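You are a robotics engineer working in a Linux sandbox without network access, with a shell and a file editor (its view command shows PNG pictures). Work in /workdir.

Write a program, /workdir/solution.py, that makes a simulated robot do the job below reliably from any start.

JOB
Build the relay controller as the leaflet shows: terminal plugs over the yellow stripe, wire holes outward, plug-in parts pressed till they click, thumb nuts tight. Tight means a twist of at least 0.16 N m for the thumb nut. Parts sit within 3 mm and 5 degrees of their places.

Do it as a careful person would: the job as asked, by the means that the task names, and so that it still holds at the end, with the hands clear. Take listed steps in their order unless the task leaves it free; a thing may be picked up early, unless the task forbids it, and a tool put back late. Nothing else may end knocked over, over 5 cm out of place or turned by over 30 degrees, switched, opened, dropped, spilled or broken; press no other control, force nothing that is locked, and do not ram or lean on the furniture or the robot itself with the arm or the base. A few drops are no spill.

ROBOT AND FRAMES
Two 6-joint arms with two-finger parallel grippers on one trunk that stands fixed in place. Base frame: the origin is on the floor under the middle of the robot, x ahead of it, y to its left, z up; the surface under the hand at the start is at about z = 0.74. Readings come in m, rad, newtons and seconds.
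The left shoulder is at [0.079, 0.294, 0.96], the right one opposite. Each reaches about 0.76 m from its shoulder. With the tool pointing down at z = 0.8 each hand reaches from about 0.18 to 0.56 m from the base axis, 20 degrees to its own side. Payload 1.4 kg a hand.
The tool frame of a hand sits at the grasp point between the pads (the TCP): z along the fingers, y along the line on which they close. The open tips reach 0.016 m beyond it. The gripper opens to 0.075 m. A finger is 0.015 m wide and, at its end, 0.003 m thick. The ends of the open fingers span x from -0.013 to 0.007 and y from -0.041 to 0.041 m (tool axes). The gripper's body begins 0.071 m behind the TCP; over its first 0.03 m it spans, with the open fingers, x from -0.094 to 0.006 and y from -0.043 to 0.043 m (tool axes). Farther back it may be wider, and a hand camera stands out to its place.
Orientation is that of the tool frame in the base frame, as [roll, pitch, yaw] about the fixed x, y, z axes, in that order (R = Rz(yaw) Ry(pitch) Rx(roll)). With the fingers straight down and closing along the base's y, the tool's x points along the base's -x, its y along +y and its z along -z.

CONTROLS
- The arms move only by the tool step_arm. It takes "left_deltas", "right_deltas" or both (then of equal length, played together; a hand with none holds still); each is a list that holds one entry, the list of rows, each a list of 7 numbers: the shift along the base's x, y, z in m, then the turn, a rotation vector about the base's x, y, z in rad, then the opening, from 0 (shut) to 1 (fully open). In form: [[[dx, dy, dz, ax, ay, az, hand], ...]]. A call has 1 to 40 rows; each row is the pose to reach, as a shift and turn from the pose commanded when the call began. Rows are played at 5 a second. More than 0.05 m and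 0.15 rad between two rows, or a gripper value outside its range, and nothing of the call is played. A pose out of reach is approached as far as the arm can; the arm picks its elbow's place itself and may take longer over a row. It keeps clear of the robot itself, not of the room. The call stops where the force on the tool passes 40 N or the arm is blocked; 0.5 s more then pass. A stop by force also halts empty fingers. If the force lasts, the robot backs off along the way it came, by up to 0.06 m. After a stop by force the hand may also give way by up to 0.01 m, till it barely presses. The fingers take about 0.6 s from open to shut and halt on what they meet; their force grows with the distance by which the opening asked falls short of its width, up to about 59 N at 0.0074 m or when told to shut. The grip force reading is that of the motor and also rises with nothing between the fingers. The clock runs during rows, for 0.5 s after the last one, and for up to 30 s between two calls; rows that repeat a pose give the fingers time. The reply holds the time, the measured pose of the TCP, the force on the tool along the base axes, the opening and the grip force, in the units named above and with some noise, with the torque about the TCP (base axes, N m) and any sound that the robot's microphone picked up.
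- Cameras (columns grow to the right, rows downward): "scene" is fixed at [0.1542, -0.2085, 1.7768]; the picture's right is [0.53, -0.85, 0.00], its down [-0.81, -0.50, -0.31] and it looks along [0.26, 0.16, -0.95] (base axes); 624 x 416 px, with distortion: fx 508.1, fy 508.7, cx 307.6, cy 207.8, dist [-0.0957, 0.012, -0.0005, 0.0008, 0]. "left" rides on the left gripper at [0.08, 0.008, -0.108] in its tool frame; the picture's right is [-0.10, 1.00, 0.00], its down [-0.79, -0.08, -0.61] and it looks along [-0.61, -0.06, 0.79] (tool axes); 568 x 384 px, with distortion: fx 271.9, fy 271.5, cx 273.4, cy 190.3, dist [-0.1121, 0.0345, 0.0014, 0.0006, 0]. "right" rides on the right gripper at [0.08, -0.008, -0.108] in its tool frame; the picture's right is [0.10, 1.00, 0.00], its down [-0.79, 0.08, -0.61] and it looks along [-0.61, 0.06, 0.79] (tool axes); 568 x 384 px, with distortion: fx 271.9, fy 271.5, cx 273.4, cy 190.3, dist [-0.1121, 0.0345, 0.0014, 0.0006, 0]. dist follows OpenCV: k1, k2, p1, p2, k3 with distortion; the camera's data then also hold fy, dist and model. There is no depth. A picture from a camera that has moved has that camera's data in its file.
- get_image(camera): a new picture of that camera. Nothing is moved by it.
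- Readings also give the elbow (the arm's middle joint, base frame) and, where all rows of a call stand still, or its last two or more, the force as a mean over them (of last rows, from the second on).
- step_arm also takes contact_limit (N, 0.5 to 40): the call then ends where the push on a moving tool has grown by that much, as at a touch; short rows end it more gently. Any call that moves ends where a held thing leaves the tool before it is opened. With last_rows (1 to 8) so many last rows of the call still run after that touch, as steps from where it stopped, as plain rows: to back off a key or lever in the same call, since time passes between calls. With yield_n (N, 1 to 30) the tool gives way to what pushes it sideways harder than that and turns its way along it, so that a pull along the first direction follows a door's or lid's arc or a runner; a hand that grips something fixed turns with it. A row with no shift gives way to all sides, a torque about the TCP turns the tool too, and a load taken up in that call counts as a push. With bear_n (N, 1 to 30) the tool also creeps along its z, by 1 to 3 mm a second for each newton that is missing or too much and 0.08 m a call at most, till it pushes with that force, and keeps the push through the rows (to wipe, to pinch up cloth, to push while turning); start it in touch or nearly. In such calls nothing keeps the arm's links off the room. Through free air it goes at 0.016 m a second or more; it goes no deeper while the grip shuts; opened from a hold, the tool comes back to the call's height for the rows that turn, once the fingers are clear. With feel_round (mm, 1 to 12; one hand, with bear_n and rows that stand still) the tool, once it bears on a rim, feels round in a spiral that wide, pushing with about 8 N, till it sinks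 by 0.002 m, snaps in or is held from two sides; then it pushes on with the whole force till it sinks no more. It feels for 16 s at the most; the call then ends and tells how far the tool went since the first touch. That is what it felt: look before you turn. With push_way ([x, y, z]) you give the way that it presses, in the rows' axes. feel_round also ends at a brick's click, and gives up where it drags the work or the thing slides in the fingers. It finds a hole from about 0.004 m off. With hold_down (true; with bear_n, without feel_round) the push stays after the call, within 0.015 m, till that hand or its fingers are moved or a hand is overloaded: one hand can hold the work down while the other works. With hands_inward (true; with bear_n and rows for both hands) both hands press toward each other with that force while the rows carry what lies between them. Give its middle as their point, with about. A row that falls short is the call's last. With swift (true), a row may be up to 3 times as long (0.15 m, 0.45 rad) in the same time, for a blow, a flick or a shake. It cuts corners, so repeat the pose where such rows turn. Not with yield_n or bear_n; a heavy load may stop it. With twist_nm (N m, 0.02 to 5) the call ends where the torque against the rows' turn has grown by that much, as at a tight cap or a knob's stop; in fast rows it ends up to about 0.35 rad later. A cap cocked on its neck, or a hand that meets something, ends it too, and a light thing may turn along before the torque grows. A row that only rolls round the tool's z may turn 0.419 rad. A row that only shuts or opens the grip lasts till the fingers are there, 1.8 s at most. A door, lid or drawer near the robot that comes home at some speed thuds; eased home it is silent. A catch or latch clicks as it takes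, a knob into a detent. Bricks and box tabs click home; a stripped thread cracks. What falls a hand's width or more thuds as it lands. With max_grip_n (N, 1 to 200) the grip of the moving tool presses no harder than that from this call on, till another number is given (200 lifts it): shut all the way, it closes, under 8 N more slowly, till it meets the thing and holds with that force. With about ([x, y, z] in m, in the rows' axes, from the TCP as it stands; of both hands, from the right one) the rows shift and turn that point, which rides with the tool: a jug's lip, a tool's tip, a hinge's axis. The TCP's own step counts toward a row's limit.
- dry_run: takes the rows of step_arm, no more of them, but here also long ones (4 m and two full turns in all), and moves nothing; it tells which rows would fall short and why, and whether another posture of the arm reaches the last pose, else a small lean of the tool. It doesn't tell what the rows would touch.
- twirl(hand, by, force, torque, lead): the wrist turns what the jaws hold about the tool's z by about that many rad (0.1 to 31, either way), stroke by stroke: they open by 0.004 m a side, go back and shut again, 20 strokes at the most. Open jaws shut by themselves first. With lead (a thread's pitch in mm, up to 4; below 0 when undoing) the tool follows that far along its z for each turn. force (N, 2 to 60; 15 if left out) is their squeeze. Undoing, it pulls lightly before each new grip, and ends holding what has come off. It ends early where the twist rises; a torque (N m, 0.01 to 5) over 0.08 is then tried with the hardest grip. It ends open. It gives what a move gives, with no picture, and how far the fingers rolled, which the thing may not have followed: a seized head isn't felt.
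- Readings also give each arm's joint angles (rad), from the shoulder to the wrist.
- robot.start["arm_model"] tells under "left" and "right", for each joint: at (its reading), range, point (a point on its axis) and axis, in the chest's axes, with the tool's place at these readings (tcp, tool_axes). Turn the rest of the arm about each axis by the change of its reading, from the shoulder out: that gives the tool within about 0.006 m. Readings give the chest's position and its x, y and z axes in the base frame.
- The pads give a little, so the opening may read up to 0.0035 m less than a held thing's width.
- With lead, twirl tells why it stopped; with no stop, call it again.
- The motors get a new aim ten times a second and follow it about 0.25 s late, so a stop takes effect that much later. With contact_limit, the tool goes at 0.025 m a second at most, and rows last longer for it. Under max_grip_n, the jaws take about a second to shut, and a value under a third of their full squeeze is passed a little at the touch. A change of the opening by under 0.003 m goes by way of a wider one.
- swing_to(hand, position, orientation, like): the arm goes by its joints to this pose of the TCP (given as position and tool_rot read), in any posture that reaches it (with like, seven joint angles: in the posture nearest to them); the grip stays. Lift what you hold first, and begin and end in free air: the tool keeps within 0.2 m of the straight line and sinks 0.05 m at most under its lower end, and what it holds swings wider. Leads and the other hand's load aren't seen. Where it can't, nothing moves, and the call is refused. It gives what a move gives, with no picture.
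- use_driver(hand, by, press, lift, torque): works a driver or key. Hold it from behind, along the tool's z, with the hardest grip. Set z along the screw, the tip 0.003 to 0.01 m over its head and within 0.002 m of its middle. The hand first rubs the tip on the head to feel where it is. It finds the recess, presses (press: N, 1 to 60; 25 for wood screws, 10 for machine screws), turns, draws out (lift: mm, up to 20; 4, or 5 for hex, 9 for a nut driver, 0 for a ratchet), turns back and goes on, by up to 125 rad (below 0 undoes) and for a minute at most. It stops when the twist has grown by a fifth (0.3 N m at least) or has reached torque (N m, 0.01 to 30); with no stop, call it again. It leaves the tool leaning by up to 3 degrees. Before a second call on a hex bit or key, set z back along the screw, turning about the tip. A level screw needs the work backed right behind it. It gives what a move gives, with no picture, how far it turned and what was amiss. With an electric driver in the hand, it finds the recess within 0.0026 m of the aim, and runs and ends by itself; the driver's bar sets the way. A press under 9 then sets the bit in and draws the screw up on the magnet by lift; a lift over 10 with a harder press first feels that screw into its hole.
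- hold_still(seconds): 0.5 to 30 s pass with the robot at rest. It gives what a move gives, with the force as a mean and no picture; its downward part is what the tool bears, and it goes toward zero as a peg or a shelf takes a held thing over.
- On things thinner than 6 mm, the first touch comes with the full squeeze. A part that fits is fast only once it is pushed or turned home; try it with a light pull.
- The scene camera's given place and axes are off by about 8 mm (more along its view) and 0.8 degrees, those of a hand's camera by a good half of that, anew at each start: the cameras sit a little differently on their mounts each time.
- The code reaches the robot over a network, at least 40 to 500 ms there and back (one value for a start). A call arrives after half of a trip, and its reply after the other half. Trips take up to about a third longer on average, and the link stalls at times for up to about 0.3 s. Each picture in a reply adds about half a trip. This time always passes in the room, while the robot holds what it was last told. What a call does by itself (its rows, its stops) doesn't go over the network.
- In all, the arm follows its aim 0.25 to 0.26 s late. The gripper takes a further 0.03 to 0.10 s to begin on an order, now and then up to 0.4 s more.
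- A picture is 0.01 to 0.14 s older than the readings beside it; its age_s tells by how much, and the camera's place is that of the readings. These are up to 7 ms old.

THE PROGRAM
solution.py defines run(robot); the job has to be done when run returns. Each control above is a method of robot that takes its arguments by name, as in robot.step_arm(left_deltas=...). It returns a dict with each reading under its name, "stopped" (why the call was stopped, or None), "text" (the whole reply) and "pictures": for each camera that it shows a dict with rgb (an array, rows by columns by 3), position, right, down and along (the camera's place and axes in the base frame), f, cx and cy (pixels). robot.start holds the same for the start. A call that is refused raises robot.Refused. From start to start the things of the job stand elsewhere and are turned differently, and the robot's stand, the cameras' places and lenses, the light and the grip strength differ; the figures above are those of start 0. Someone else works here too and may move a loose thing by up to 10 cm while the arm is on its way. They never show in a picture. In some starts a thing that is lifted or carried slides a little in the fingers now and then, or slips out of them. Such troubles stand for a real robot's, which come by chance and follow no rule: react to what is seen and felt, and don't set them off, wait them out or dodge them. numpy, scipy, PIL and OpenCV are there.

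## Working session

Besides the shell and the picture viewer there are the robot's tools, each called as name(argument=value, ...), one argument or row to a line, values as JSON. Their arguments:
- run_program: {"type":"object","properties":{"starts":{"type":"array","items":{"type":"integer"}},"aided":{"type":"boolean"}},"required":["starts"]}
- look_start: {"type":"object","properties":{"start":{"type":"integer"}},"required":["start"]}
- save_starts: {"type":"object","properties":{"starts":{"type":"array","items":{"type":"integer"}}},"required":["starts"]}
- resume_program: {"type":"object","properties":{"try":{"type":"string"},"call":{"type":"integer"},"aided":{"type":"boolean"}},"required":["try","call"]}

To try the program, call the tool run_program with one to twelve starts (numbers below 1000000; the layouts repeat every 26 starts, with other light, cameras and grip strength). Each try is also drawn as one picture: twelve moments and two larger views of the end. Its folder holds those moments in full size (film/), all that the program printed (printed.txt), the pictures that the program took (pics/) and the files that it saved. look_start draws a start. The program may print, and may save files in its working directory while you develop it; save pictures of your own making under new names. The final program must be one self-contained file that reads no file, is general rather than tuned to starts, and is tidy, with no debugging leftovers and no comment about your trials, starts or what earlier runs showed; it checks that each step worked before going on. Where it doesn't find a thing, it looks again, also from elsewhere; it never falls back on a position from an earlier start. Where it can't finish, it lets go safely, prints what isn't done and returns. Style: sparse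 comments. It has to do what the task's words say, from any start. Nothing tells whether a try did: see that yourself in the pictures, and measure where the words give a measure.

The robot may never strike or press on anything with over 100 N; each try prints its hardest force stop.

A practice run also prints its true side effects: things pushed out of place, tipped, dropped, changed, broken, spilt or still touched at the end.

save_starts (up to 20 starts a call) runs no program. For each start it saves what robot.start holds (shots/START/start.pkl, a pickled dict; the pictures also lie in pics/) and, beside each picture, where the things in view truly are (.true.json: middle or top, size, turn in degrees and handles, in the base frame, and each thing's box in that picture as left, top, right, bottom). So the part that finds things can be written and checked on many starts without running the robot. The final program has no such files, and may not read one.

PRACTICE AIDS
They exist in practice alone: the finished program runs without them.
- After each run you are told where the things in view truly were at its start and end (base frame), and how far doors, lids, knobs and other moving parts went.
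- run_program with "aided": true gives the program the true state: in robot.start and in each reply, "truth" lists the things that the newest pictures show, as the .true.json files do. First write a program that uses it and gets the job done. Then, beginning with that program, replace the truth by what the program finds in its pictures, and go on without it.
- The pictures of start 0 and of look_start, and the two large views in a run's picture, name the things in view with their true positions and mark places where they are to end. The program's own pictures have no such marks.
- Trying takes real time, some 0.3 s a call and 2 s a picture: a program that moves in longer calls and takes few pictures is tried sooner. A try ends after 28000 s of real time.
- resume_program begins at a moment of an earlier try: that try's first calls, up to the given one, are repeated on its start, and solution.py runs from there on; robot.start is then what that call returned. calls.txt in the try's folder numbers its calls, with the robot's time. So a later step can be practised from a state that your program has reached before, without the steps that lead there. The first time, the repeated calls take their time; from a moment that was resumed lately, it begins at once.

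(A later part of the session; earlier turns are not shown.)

View /workdir/v/a.png

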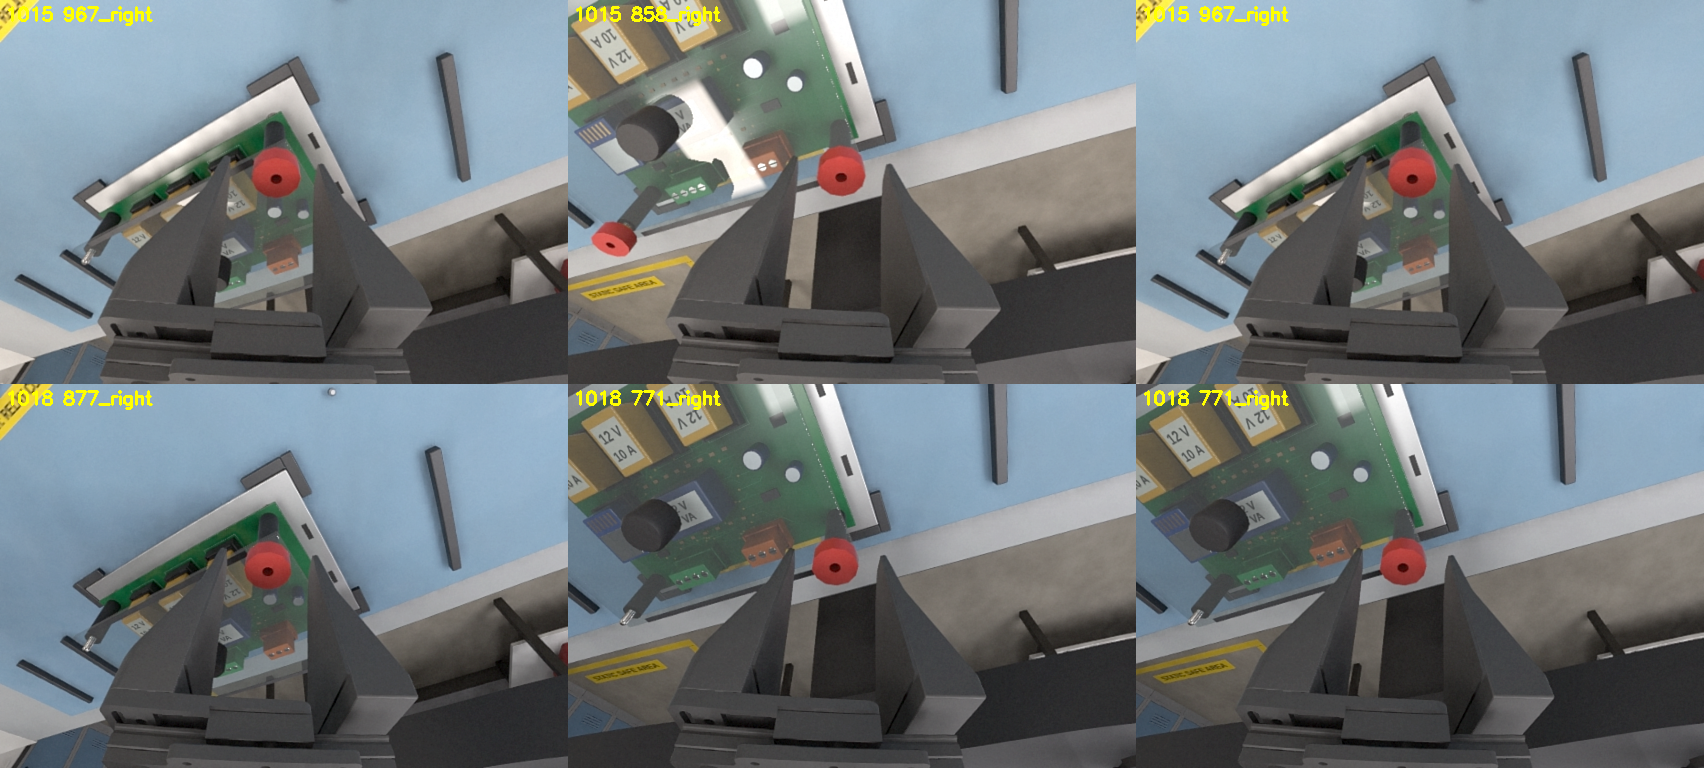

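View /workdir/v/b.png

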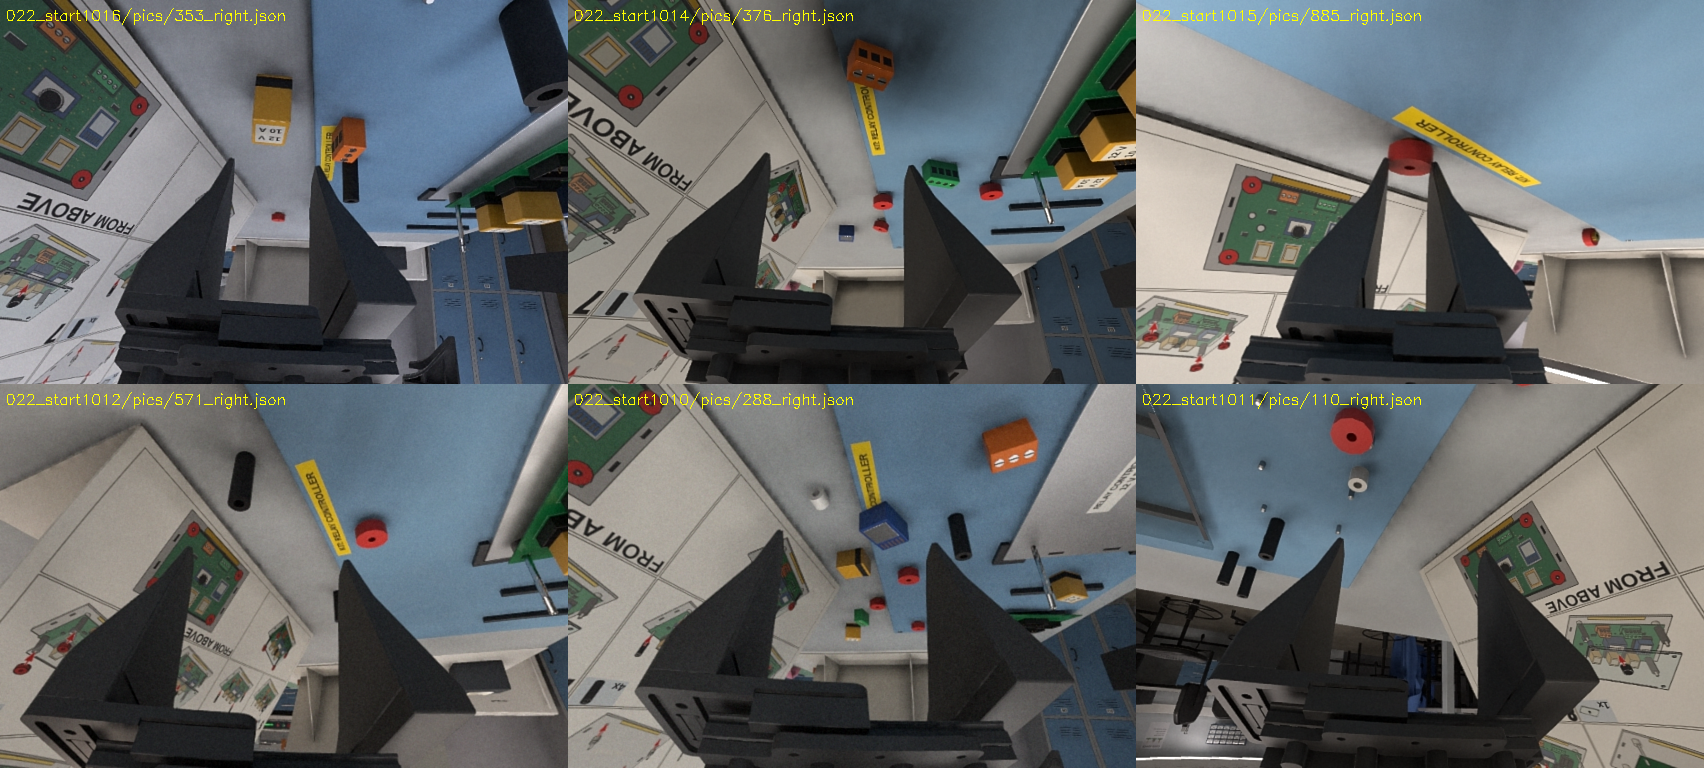

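run_program(
  starts=[1021,1022,1023,1024,1025,1026,1027,1028,1029,1030,1031,1032],
)

```text
start 1021: the program ran to its end; ended at 2051 s after 1241 calls; force stops 0; side effects: none; picture: runs/023_start1021/film.png
truly, at the start (base frame, m): short spacer middle [0.573, -0.217, 0.746], turned -82.0 degrees; long spacer middle [0.236, -0.282, 0.759], turned -28.0 degrees; short spacer middle [0.232, -0.171, 0.746], turned -85.0 degrees; long spacer middle [0.54, -0.105, 0.767], turned 114.0 degrees; short spacer middle [0.544, -0.191, 0.754], turned -82.0 degrees; long spacer middle [0.447, -0.528, 0.767], turned -103.0 degrees; short spacer middle [0.47, -0.273, 0.754], turned -177.0 degrees; long spacer middle [0.461, -0.237, 0.767], turned 28.0 degrees; main board middle [0.295, 0.105, 0.769], turned -107.0 degrees; clear cover middle [0.288, -0.458, 0.767], turned -84.0 degrees; plug-in relay middle [0.404, 0.264, 0.75], turned 24.0 degrees; plug-in relay middle [0.491, -0.049, 0.763], turned 161.0 degrees; plug-in relay middle [0.443, 0.213, 0.763], turned 177.0 degrees; green terminal plug middle [0.435, 0.126, 0.758], turned 108.0 degrees; orange terminal plug middle [0.489, 0.191, 0.758], turned 138.0 degrees; processor module middle [0.469, 0.033, 0.757], turned -116.0 degrees
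truly, at the end (base frame, m): short spacer middle [0.294, -0.235, 0.759], turned -153.0 degrees; long spacer middle [0.399, -0.074, 0.785], turned -118.0 degrees; long spacer middle [0.294, -0.074, 0.785], turned -49.0 degrees; short spacer middle [0.399, -0.075, 0.759], turned 143.0 degrees; long spacer middle [0.294, -0.234, 0.785], turned -118.0 degrees; short spacer middle [0.399, -0.234, 0.759], turned -23.0 degrees; long spacer middle [0.399, -0.234, 0.785], turned -166.0 degrees; main board middle [0.347, -0.154, 0.778], turned -90.0 degrees; clear cover middle [0.347, -0.154, 0.815], turned 90.0 degrees; plug-in relay middle [0.385, -0.154, 0.785], turned 90.0 degrees; plug-in relay middle [0.385, -0.194, 0.785], turned -90.0 degrees; plug-in relay middle [0.385, -0.114, 0.785], turned 90.0 degrees; green terminal plug middle [0.298, -0.126, 0.78], turned -90.0 degrees; orange terminal plug middle [0.298, -0.184, 0.78], turned -90.0 degrees; processor module middle [0.343, -0.097, 0.779], turned -90.0 degrees; thumb nut middle [0.294, -0.074, 0.815], turned 17.0 degrees
The controller is built.

start 1022: the program ran to its end; ended at 1900 s after 1143 calls; force stops 0; side effects: none; picture: runs/023_start1022/film.png
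truly, at the start (base frame, m): short spacer middle [0.547, -0.244, 0.754], turned -7.0 degrees; long spacer middle [0.283, -0.195, 0.746], turned 89.0 degrees; short spacer middle [0.523, -0.272, 0.754], turned -83.0 degrees; long spacer middle [0.626, 0.046, 0.759], turned -172.0 degrees; short spacer middle [0.713, -0.241, 0.746], turned 37.0 degrees; long spacer middle [0.701, -0.347, 0.759], turned -125.0 degrees; short spacer middle [0.287, -0.309, 0.746], turned -89.0 degrees; long spacer middle [0.498, -0.241, 0.767], turned -87.0 degrees; main board middle [0.382, 0.24, 0.769], turned -90.0 degrees; clear cover middle [0.382, -0.25, 0.767], turned -90.0 degrees; plug-in relay middle [0.628, 0.143, 0.754], turned 93.0 degrees; plug-in relay middle [0.552, 0.198, 0.763], turned 158.0 degrees; plug-in relay middle [0.626, -0.035, 0.755], turned -118.0 degrees; green terminal plug middle [0.452, 0.361, 0.758], turned 138.0 degrees; orange terminal plug middle [0.514, 0.402, 0.747], turned 133.0 degrees; processor module middle [0.615, 0.248, 0.754], turned 71.0 degrees
truly, at the end (base frame, m): long spacer middle [0.451, 0.075, 0.785], turned 52.0 degrees; long spacer middle [0.345, 0.076, 0.785], turned 132.0 degrees; long spacer middle [0.449, -0.085, 0.785], turned -110.0 degrees; short spacer middle [0.449, -0.086, 0.759], turned 37.0 degrees; main board middle [0.397, -0.005, 0.778], turned -91.0 degrees; clear cover middle [0.397, -0.004, 0.815], turned -91.0 degrees; plug-in relay middle [0.435, -0.046, 0.785], turned 89.0 degrees; plug-in relay middle [0.435, 0.034, 0.785], turned -91.0 degrees; plug-in relay middle [0.435, -0.006, 0.785], turned -91.0 degrees; green terminal plug middle [0.348, 0.023, 0.78], turned -91.0 degrees; processor module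 middle [0.394, 0.052, 0.779], turned -91.0 degrees; thumb nut middle [0.45, 0.075, 0.815], turned -53.0 degrees; thumb nut middle [0.345, 0.075, 0.815], turned -75.0 degrees; thumb nut middle [0.449, -0.085, 0.815], turned -140.0 degrees; label feeder middle [0.37, 0.772, 0.777], turned 180.0 degrees; order label middle [0.37, 0.805, 0.816], turned 180.0 degrees
The controller is built.

start 1023: the program ran to its end; ended at 1605 s after 1053 calls; force stops 0; side effects: none; picture: runs/023_start1023/film.png
truly, at the start (base frame, m): short spacer middle [0.573, -0.255, 0.746], turned -6.0 degrees; long spacer middle [0.699, -0.361, 0.759], turned 150.0 degrees; short spacer middle [0.413, -0.195, 0.754], turned -148.0 degrees; long spacer middle [0.564, -0.069, 0.759], turned -89.0 degrees; short spacer middle [0.24, -0.351, 0.746], turned 167.0 degrees; long spacer middle [0.565, -0.36, 0.759], turned 69.0 degrees; short spacer middle [0.623, -0.331, 0.746], turned -164.0 degrees; long spacer middle [0.488, -0.4, 0.767], turned -27.0 degrees; main board middle [0.37, 0.33, 0.762], turned 138.0 degrees; clear cover middle [0.347, -0.319, 0.767], turned -101.0 degrees; plug-in relay middle [0.515, 0.286, 0.763], turned 174.0 degrees; plug-in relay middle [0.622, 0.189, 0.755], turned -21.0 degrees; plug-in relay middle [0.403, 0.107, 0.763], turned 100.0 degrees; green terminal plug middle [0.548, 0.206, 0.758], turned 106.0 degrees; orange terminal plug middle [0.545, -0.019, 0.758], turned -70.0 degrees; processor module middle [0.234, -0.113, 0.753], turned 165.0 degrees
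truly, at the end (base frame, m): short spacer middle [0.294, -0.135, 0.759], turned 52.0 degrees; long spacer middle [0.4, 0.024, 0.785], turned 157.0 degrees; short spacer middle [0.399, -0.136, 0.759], turned -145.0 degrees; long spacer middle [0.294, 0.024, 0.785], turned -45.0 degrees; short spacer middle [0.294, 0.024, 0.759], turned 116.0 degrees; long spacer middle [0.294, -0.135, 0.785], turned -61.0 degrees; short spacer middle [0.399, 0.024, 0.759], turned 20.0 degrees; long spacer middle [0.399, -0.136, 0.785], turned -172.0 degrees; main board middle [0.347, -0.055, 0.778], turned -90.0 degrees; clear cover middle [0.346, -0.056, 0.815], turned -90.0 degrees; plug-in relay middle [0.385, -0.055, 0.785], turned 91.0 degrees; plug-in relay middle [0.385, -0.095, 0.785], turned -90.0 degrees; plug-in relay middle [0.385, -0.015, 0.785], turned 90.0 degrees; green terminal plug middle [0.298, -0.027, 0.78], turned -90.0 degrees; orange terminal plug middle [0.298, -0.085, 0.78], turned -90.0 degrees; processor module middle [0.343, 0.002, 0.779], turned -91.0 degrees
The controller is built.

start 1024: the program ran to its end; ended at 1530 s after 1023 calls; force stops 0; side effects: none; picture: runs/023_start1024/film.png
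truly, at the start (base frame, m): short spacer middle [0.341, -0.276, 0.754], turned 147.0 degrees; long spacer middle [0.319, -0.201, 0.767], turned -170.0 degrees; short spacer middle [0.718, -0.313, 0.746], turned 44.0 degrees; long spacer middle [0.577, 0.071, 0.767], turned 82.0 degrees; short spacer middle [0.495, -0.459, 0.746], turned -100.0 degrees; long spacer middle [0.554, -0.361, 0.767], turned 62.0 degrees; short spacer middle [0.616, -0.428, 0.746], turned -155.0 degrees; long spacer middle [0.453, -0.21, 0.767], turned -83.0 degrees; main board middle [0.382, 0.19, 0.769], turned -90.0 degrees; clear cover middle [0.373, -0.378, 0.765], turned -8.0 degrees; plug-in relay middle [0.53, 0.237, 0.763], turned 90.0 degrees; plug-in relay middle [0.633, 0.249, 0.755], turned -102.0 degrees; plug-in relay middle [0.628, 0.011, 0.75], turned -32.0 degrees; green terminal plug middle [0.634, 0.198, 0.75], turned -81.0 degrees; orange terminal plug middle [0.515, 0.157, 0.758], turned 40.0 degrees; processor module middle [0.598, -0.137, 0.757], turned 19.0 degrees
truly, at the end (base frame, m): short spacer middle [0.344, -0.136, 0.759], turned 170.0 degrees; long spacer middle [0.343, -0.135, 0.785], turned -163.0 degrees; short spacer middle [0.45, 0.025, 0.759], turned 88.0 degrees; long spacer middle [0.449, 0.024, 0.785], turned 53.0 degrees; short spacer middle [0.449, -0.136, 0.759], turned -71.0 degrees; long spacer middle [0.344, 0.025, 0.785], turned 121.0 degrees; short spacer middle [0.344, 0.025, 0.759], turned -89.0 degrees; long spacer middle [0.449, -0.136, 0.785], turned 108.0 degrees; main board middle [0.396, -0.055, 0.778], turned -91.0 degrees; clear cover middle [0.396, -0.055, 0.815], turned 90.0 degrees; plug-in relay middle [0.435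, -0.016, 0.785], turned 89.0 degrees; plug-in relay middle [0.434, -0.056, 0.785], turned -90.0 degrees; plug-in relay middle [0.434, -0.096, 0.785], turned 90.0 degrees; green terminal plug middle [0.348, -0.027, 0.78], turned -91.0 degrees; orange terminal plug middle [0.347, -0.085, 0.78], turned -91.0 degrees; processor module middle [0.393, 0.002, 0.779], turned -91.0 degrees
The controller is built.

start 1025: the program ran to its end; ended at 2466 s after 1604 calls; force stops 0; side effects: none; picture: runs/023_start1025/film.png
truly, at the start (base frame, m): short spacer middle [0.442, 0.101, 0.754], turned 0.0 degrees; long spacer middle [0.452, -0.144, 0.767], turned 113.0 degrees; short spacer middle [0.565, 0.11, 0.746], turned -130.0 degrees; long spacer middle [0.496, -0.231, 0.767], turned -90.0 degrees; short spacer middle [0.565, -0.084, 0.746], turned -58.0 degrees; long spacer middle [0.521, -0.077, 0.767], turned -114.0 degrees; short spacer middle [0.344, -0.097, 0.754], turned -137.0 degrees; long spacer middle [0.479, -0.106, 0.767], turned 123.0 degrees; main board middle [0.301, 0.369, 0.767], turned 109.0 degrees; clear cover middle [0.318, -0.261, 0.766], turned 83.0 degrees; plug-in relay middle [0.624, 0.289, 0.755], turned -178.0 degrees; plug-in relay middle [0.423, 0.4, 0.763], turned 1.0 degrees; plug-in relay middle [0.462, 0.264, 0.763], turned 44.0 degrees; green terminal plug middle [0.456, 0.316, 0.758], turned -10.0 degrees; orange terminal plug middle [0.328, 0.222, 0.758], turned -8.0 degrees; processor module middle [0.479, 0.171, 0.757], turned -34.0 degrees
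truly, at the end (base frame, m): long spacer middle [0.398, -0.034, 0.785], turned -66.0 degrees; long spacer middle [0.399, 0.125, 0.785], turned -93.0 degrees; long spacer middle [0.294, 0.125, 0.785], turned 158.0 degrees; main board middle [0.346, 0.045, 0.778], turned -90.0 degrees; clear cover middle [0.346, 0.045, 0.815], turned -90.0 degrees; plug-in relay middle [0.384, 0.005, 0.785], turned 90.0 degrees; plug-in relay middle [0.384, 0.085, 0.785], turned -90.0 degrees; plug-in relay middle [0.384, 0.045, 0.785], turned -90.0 degrees; green terminal plug middle [0.297, 0.074, 0.78], turned -90.0 degrees; orange terminal plug middle [0.297, 0.016, 0.78], turned -90.0 degrees; processor module middle [0.342, 0.102, 0.779], turned -89.0 degrees; thumb nut middle [0.295, 0.125, 0.815], turned 176.0 degrees; thumb nut middle [0.294, -0.035, 0.815], turned -29.0 degrees; thumb nut middle [0.571, 0.006, 0.747], turned -1.0 degrees; thumb nut middle [0.4, 0.125, 0.815], turned 9.0 degrees
Not done: 1 x thumb nut (last trouble: the fingers can't get at the thumb nut)

start 1026: the program ran to its end; ended at 1828 s after 961 calls; force stops 0; side effects: none; picture: runs/023_start1026/film.png
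truly, at the start (base frame, m): short spacer middle [0.682, -0.357, 0.746], turned 166.0 degrees; long spacer middle [0.55, -0.01, 0.767], turned 137.0 degrees; short spacer middle [0.549, -0.195, 0.754], turned -124.0 degrees; long spacer middle [0.534, -0.458, 0.767], turned 175.0 degrees; short spacer middle [0.494, -0.21, 0.754], turned 54.0 degrees; long spacer middle [0.601, -0.417, 0.767], turned 109.0 degrees; short spacer middle [0.627, -0.192, 0.746], turned -78.0 degrees; long spacer middle [0.477, -0.483, 0.767], turned -34.0 degrees; main board middle [0.337, 0.179, 0.769], turned -102.0 degrees; clear cover middle [0.363, -0.385, 0.767], turned 89.0 degrees; plug-in relay middle [0.477, 0.151, 0.763], turned 38.0 degrees; plug-in relay middle [0.275, 0.021, 0.75], turned 129.0 degrees; plug-in relay middle [0.657, 0.231, 0.755], turned 9.0 degrees; green terminal plug middle [0.554, 0.046, 0.758], turned 13.0 degrees; orange terminal plug middle [0.584, 0.265, 0.758], turned 30.0 degrees; processor module middle [0.536, 0.099, 0.757], turned -82.0 degrees
truly, at the end (base frame, m): long spacer middle [0.45, -0.026, 0.785], turned 118.0 degrees; short spacer middle [0.449, -0.186, 0.759], turned -143.0 degrees; long spacer middle [0.345, -0.026, 0.785], turned 44.0 degrees; short spacer middle [0.344, -0.186, 0.759], turned 23.0 degrees; long spacer middle [0.449, -0.186, 0.785], turned -67.0 degrees; long spacer middle [0.344, -0.186, 0.785], turned -145.0 degrees; main board middle [0.396, -0.106, 0.778], turned -90.0 degrees; clear cover middle [0.396, -0.106, 0.815], turned -90.0 degrees; plug-in relay middle [0.434, -0.066, 0.785], turned -90.0 degrees; plug-in relay middle [0.434, -0.146, 0.785], turned 90.0 degrees; plug-in relay middle [0.434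, -0.106, 0.785], turned -90.0 degrees; green terminal plug middle [0.347, -0.078, 0.78], turned -90.0 degrees; orange terminal plug middle [0.347, -0.136, 0.78], turned -90.0 degrees; processor module middle [0.392, -0.049, 0.779], turned -90.0 degrees; thumb nut middle [0.449, -0.186, 0.815], turned 55.0 degrees; thumb nut middle [0.344, -0.185, 0.815], turned 121.0 degrees
The controller is built.

start 1027: the program ran to its end; ended at 1066 s after 771 calls; force stops 0; side effects: none; picture: runs/023_start1027/film.png
truly, at the start (base frame, m): short spacer middle [0.575, 0.002, 0.746], turned 176.0 degrees; long spacer middle [0.442, -0.087, 0.767], turned -71.0 degrees; short spacer middle [0.401, -0.412, 0.754], turned -6.0 degrees; long spacer middle [0.541, -0.102, 0.767], turned 0.0 degrees; short spacer middle [0.48, -0.406, 0.754], turned 169.0 degrees; long spacer middle [0.564, -0.041, 0.759], turned -140.0 degrees; short spacer middle [0.589, -0.298, 0.746], turned 96.0 degrees; long spacer middle [0.501, -0.254, 0.767], turned -140.0 degrees; main board middle [0.308, 0.148, 0.769], turned 0.0 degrees; clear cover middle [0.316, -0.32, 0.767], turned 174.0 degrees; plug-in relay middle [0.491, 0.186, 0.763], turned -21.0 degrees; plug-in relay middle [0.571, 0.249, 0.755], turned 85.0 degrees; plug-in relay middle [0.512, 0.25, 0.763], turned 22.0 degrees; green terminal plug middle [0.469, 0.324, 0.758], turned 1.0 degrees; orange terminal plug middle [0.569, 0.098, 0.75], turned -25.0 degrees; processor module middle [0.56, -0.197, 0.755], turned -118.0 degrees
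truly, at the end (base frame, m): long spacer middle [0.442, -0.087, 0.767], turned -71.0 degrees; short spacer middle [0.4, -0.134, 0.759], turned 51.0 degrees; long spacer middle [0.541, -0.102, 0.767], turned 0.0 degrees; short spacer middle [0.295, -0.135, 0.759], turned -27.0 degrees; long spacer middle [0.564, -0.041, 0.759], turned -140.0 degrees; long spacer middle [0.501, -0.254, 0.767], turned -140.0 degrees; main board middle [0.348, -0.055, 0.778], turned -90.0 degrees; clear cover middle [0.316, -0.32, 0.767], turned 174.0 degrees; plug-in relay middle [0.385, -0.015, 0.785], turned -90.0 degrees; plug-in relay middle [0.386, -0.095, 0.785], turned -90.0 degrees; plug-in relay middle [0.386, -0.055, 0.785], turned -90.0 degrees; green terminal plug middle [0.469, 0.324, 0.758], turned 1.0 degrees; orange terminal plug middle [0.574, 0.109, 0.75], turned -27.0 degrees; processor module middle [0.561, -0.197, 0.755], turned -117.0 degrees; thumb nut middle [0.384, -0.207, 0.755], turned 161.0 degrees; thumb nut middle [0.476, -0.061, 0.755], turned 85.0 degrees
Not done: 1 x orange plug, 1 x green plug, 1 x processor module, 4 x long spacer, 1 x cover, 4 x thumb nut (last trouble: the fingers can't get at the orange plug)

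start 1028: the program ran to its end; ended at 1816 s after 1151 calls; force stops 0; side effects: none; picture: runs/023_start1028/film.png
truly, at the start (base frame, m): short spacer middle [0.573, -0.113, 0.746], turned -50.0 degrees; long spacer middle [0.572, -0.205, 0.746], turned 75.0 degrees; short spacer middle [0.611, -0.331, 0.746], turned -127.0 degrees; long spacer middle [0.539, -0.138, 0.767], turned 115.0 degrees; short spacer middle [0.269, -0.082, 0.754], turned -24.0 degrees; long spacer middle [0.466, -0.188, 0.767], turned -157.0 degrees; short spacer middle [0.471, -0.308, 0.754], turned 108.0 degrees; long spacer middle [0.475, -0.097, 0.767], turned -172.0 degrees; main board middle [0.31, 0.363, 0.768], turned 123.0 degrees; clear cover middle [0.308, -0.233, 0.767], turned 114.0 degrees; plug-in relay middle [0.607, 0.366, 0.755], turned 126.0 degrees; plug-in relay middle [0.523, 0.388, 0.763], turned 36.0 degrees; plug-in relay middle [0.33, 0.223, 0.763], turned -90.0 degrees; green terminal plug middle [0.522, 0.16, 0.758], turned -90.0 degrees; orange terminal plug middle [0.579, 0.245, 0.752], turned 11.0 degrees; processor module middle [0.526, -0.064, 0.757], turned -3.0 degrees
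truly, at the end (base frame, m): long spacer middle [0.399, 0.125, 0.785], turned 37.0 degrees; long spacer middle [0.295, 0.126, 0.785], turned -59.0 degrees; long spacer middle [0.295, -0.034, 0.785], turned 67.0 degrees; long spacer middle [0.399, -0.035, 0.785], turned -158.0 degrees; main board middle [0.346, 0.045, 0.778], turned -90.0 degrees; clear cover middle [0.347, 0.044, 0.815], turned -90.0 degrees; plug-in relay middle [0.384, 0.005, 0.785], turned 89.0 degrees; plug-in relay middle [0.384, 0.045, 0.785], turned 90.0 degrees; plug-in relay middle [0.384, 0.085, 0.785], turned -91.0 degrees; green terminal plug middle [0.297, 0.073, 0.78], turned -90.0 degrees; orange terminal plug middle [0.297, 0.015, 0.78], turned -90.0 degrees; processor module middle [0.342, 0.102, 0.779], turned -90.0 degrees; thumb nut middle [0.294, 0.125, 0.815], turned -177.0 degrees; thumb nut middle [0.399, 0.125, 0.815], turned -23.0 degrees; thumb nut middle [0.294, -0.035, 0.815], turned -108.0 degrees; thumb nut middle [0.399, -0.035, 0.815], turned 35.0 degrees
The controller is built.

start 1029: the program ran to its end; ended at 1971 s after 1037 calls; force stops 0; side effects: none; picture: runs/023_start1029/film.png
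truly, at the start (base frame, m): short spacer middle [0.517, 0.012, 0.754], turned -81.0 degrees; long spacer middle [0.241, -0.291, 0.759], turned 25.0 degrees; short spacer middle [0.459, -0.047, 0.754], turned 163.0 degrees; long spacer middle [0.466, -0.487, 0.767], turned 175.0 degrees; short spacer middle [0.59, -0.384, 0.746], turned -49.0 degrees; long spacer middle [0.505, -0.09, 0.767], turned -157.0 degrees; short spacer middle [0.346, -0.287, 0.754], turned 45.0 degrees; long spacer middle [0.418, -0.317, 0.767], turned 23.0 degrees; main board middle [0.332, 0.09, 0.769], turned -90.0 degrees; clear cover middle [0.337, -0.467, 0.766], turned -160.0 degrees; plug-in relay middle [0.492, 0.072, 0.763], turned 69.0 degrees; plug-in relay middle [0.48, -0.223, 0.763], turned 163.0 degrees; plug-in relay middle [0.578, 0.173, 0.75], turned 38.0 degrees; green terminal plug middle [0.239, 0.044, 0.75], turned 80.0 degrees; orange terminal plug middle [0.7, 0.122, 0.75], turned 23.0 degrees; processor module middle [0.567, 0.06, 0.754], turned 36.0 degrees
truly, at the end (base frame, m): short spacer middle [0.293, -0.235, 0.759], turned -49.0 degrees; long spacer middle [0.294, -0.235, 0.785], turned -99.0 degrees; short spacer middle [0.398, -0.236, 0.759], turned -158.0 degrees; long spacer middle [0.399, -0.235, 0.785], turned -133.0 degrees; main board middle [0.345, -0.155, 0.778], turned -90.0 degrees; clear cover middle [0.346, -0.155, 0.815], turned -90.0 degrees; plug-in relay middle [0.384, -0.115, 0.785], turned 90.0 degrees; plug-in relay middle [0.383, -0.195, 0.785], turned -90.0 degrees; plug-in relay middle [0.383, -0.155, 0.785], turned 90.0 degrees; green terminal plug middle [0.297, -0.126, 0.78], turned -90.0 degrees; orange terminal plug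 middle [0.296, -0.184, 0.78], turned -90.0 degrees; processor module middle [0.342, -0.098, 0.779], turned -90.0 degrees; thumb nut middle [0.399, -0.076, 0.815], turned 93.0 degrees; thumb nut middle [0.294, -0.075, 0.815], turned -180.0 degrees; thumb nut middle [0.399, -0.236, 0.815], turned -83.0 degrees; thumb nut middle [0.294, -0.235, 0.815], turned -168.0 degrees
The controller is built.

start 1030: the program ran to its end; ended at 1567 s after 956 calls; force stops 0; side effects: none; picture: runs/023_start1030/film.png
truly, at the start (base frame, m): short spacer middle [0.555, -0.405, 0.754], turned -151.0 degrees; long spacer middle [0.651, -0.115, 0.767], turned 142.0 degrees; short spacer middle [0.692, -0.414, 0.746], turned 74.0 degrees; long spacer middle [0.551, -0.128, 0.767], turned 27.0 degrees; short spacer middle [0.339, -0.292, 0.746], turned -58.0 degrees; long spacer middle [0.338, -0.191, 0.759], turned 66.0 degrees; short spacer middle [0.589, -0.318, 0.754], turned 33.0 degrees; long spacer middle [0.588, -0.393, 0.767], turned 0.0 degrees; main board middle [0.416, 0.257, 0.768], turned -91.0 degrees; clear cover middle [0.432, -0.3, 0.767], turned -90.0 degrees; plug-in relay middle [0.666, 0.22, 0.755], turned 11.0 degrees; plug-in relay middle [0.641, -0.03, 0.763], turned -160.0 degrees; plug-in relay middle [0.55, 0.334, 0.763], turned -104.0 degrees; green terminal plug middle [0.646, 0.01, 0.758], turned -14.0 degrees; orange terminal plug middle [0.606, 0.329, 0.758], turned 12.0 degrees; processor module middle [0.665, 0.174, 0.754], turned -99.0 degrees
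truly, at the end (base frame, m): short spacer middle [0.395, -0.136, 0.759], turned -91.0 degrees; long spacer middle [0.5, 0.024, 0.785], turned 139.0 degrees; long spacer middle [0.394, 0.024, 0.785], turned 43.0 degrees; long spacer middle [0.394, -0.136, 0.785], turned -49.0 degrees; short spacer middle [0.499, -0.136, 0.759], turned -100.0 degrees; long spacer middle [0.5, -0.136, 0.785], turned 21.0 degrees; main board middle [0.447, -0.056, 0.778], turned -91.0 degrees; clear cover middle [0.446, -0.055, 0.815], turned -90.0 degrees; plug-in relay middle [0.485, -0.056, 0.785], turned -91.0 degrees; plug-in relay middle [0.485, -0.096, 0.785], turned -91.0 degrees; plug-in relay middle [0.485, -0.016, 0.785], turned -90.0 degrees; green terminal plug middle [0.398, -0.027, 0.78], turned -91.0 degrees; orange terminal plug middle [0.398, -0.085, 0.78], turned -90.0 degrees; processor module middle [0.444, 0.002, 0.779], turned -91.0 degrees; thumb nut middle [0.5, -0.136, 0.815], turned -100.0 degrees; thumb nut middle [0.5, 0.024, 0.815], turned -144.0 degrees
The controller is built.

start 1031: the program ran to its end; ended at 2040 s after 1262 calls; force stops 0; side effects: none; picture: runs/023_start1031/film.png
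truly, at the start (base frame, m): long spacer middle [0.543, -0.116, 0.767], turned -47.0 degrees; short spacer middle [0.542, -0.502, 0.746], turned 180.0 degrees; long spacer middle [0.449, -0.342, 0.767], turned 138.0 degrees; short spacer middle [0.564, -0.322, 0.746], turned 66.0 degrees; long spacer middle [0.465, -0.39, 0.767], turned 26.0 degrees; short spacer middle [0.457, -0.494, 0.754], turned 2.0 degrees; long spacer middle [0.333, -0.288, 0.767], turned 118.0 degrees; main board middle [0.308, 0.109, 0.769], turned 97.0 degrees; clear cover middle [0.32, -0.445, 0.763], turned -132.0 degrees; plug-in relay middle [0.423, 0.32, 0.754], turned -174.0 degrees; plug-in relay middle [0.436, 0.22, 0.763], turned -98.0 degrees; plug-in relay middle [0.427, 0.071, 0.763], turned 101.0 degrees; green terminal plug middle [0.531, 0.245, 0.758], turned 113.0 degrees; orange terminal plug middle [0.651, 0.155, 0.75], turned -12.0 degrees; processor module middle [0.234, -0.123, 0.753], turned -93.0 degrees; thumb nut middle [0.526, 0.157, 0.755], turned 18.0 degrees
truly, at the end (base frame, m): short spacer middle [0.295, -0.184, 0.759], turned 76.0 degrees; long spacer middle [0.4, -0.025, 0.785], turned 158.0 degrees; long spacer middle [0.295, -0.184, 0.785], turned -179.0 degrees; long spacer middle [0.296, -0.025, 0.785], turned 148.0 degrees; short spacer middle [0.399, -0.185, 0.759], turned 62.0 degrees; long spacer middle [0.399, -0.185, 0.785], turned 3.0 degrees; main board middle [0.347, -0.105, 0.778], turned -91.0 degrees; clear cover middle [0.347, -0.105, 0.815], turned -90.0 degrees; plug-in relay middle [0.385, -0.105, 0.785], turned 90.0 degrees; plug-in relay middle [0.385, -0.065, 0.785], turned -90.0 degrees; plug-in relay middle [0.384,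 -0.145, 0.785], turned 89.0 degrees; green terminal plug middle [0.298, -0.076, 0.78], turned -91.0 degrees; orange terminal plug middle [0.297, -0.134, 0.78], turned -90.0 degrees; processor module middle [0.343, -0.048, 0.779], turned -91.0 degrees; thumb nut middle [0.4, -0.025, 0.815], turned -20.0 degrees; thumb nut middle [0.294, -0.184, 0.815], turned -6.0 degrees
The controller is built.

start 1032: the program ran to its end; ended at 1415 s after 941 calls; force stops 0; side effects: none; picture: runs/023_start1032/film.png
truly, at the start (base frame, m): short spacer middle [0.568, -0.262, 0.754], turned 161.0 degrees; long spacer middle [0.598, -0.328, 0.767], turned 6.0 degrees; short spacer middle [0.613, -0.012, 0.746], turned 119.0 degrees; long spacer middle [0.627, -0.166, 0.759], turned 112.0 degrees; short spacer middle [0.492, -0.05, 0.754], turned 27.0 degrees; long spacer middle [0.541, -0.212, 0.767], turned 123.0 degrees; short spacer middle [0.518, -0.149, 0.754], turned -173.0 degrees; long spacer middle [0.395, -0.416, 0.767], turned -152.0 degrees; main board middle [0.36, 0.196, 0.769], turned 11.0 degrees; clear cover middle [0.394, -0.286, 0.767], turned -105.0 degrees; plug-in relay middle [0.698, 0.202, 0.755], turned 68.0 degrees; plug-in relay middle [0.52, 0.091, 0.763], turned -23.0 degrees; plug-in relay middle [0.332, 0.085, 0.763], turned -156.0 degrees; green terminal plug middle [0.537, 0.158, 0.758], turned 21.0 degrees; orange terminal plug middle [0.625, 0.271, 0.752], turned -119.0 degrees; processor module middle [0.421, 0.323, 0.757], turned -34.0 degrees
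truly, at the end (base frame, m): short spacer middle [0.45, -0.134, 0.759], turned -21.0 degrees; long spacer middle [0.345, 0.026, 0.785], turned 74.0 degrees; long spacer middle [0.45, 0.026, 0.785], turned 137.0 degrees; long spacer middle [0.45, -0.135, 0.785], turned 141.0 degrees; short spacer middle [0.345, -0.134, 0.759], turned 15.0 degrees; long spacer middle [0.345, -0.134, 0.785], turned -100.0 degrees; main board middle [0.398, -0.055, 0.778], turned -90.0 degrees; clear cover middle [0.397, -0.054, 0.815], turned -90.0 degrees; plug-in relay middle [0.436, -0.055, 0.785], turned 90.0 degrees; plug-in relay middle [0.436, -0.015, 0.785], turned -90.0 degrees; plug-in relay middle [0.436, -0.095, 0.785], turned 91.0 degrees; green terminal plug middle [0.349, -0.027, 0.78], turned -90.0 degrees; orange terminal plug middle [0.349, -0.085, 0.78], turned -90.0 degrees; processor module middle [0.394, 0.002, 0.779], turned -90.0 degrees; thumb nut middle [0.345, 0.026, 0.815], turned -101.0 degrees; thumb nut middle [0.45, -0.135, 0.815], turned 28.0 degrees
The controller is built.
```

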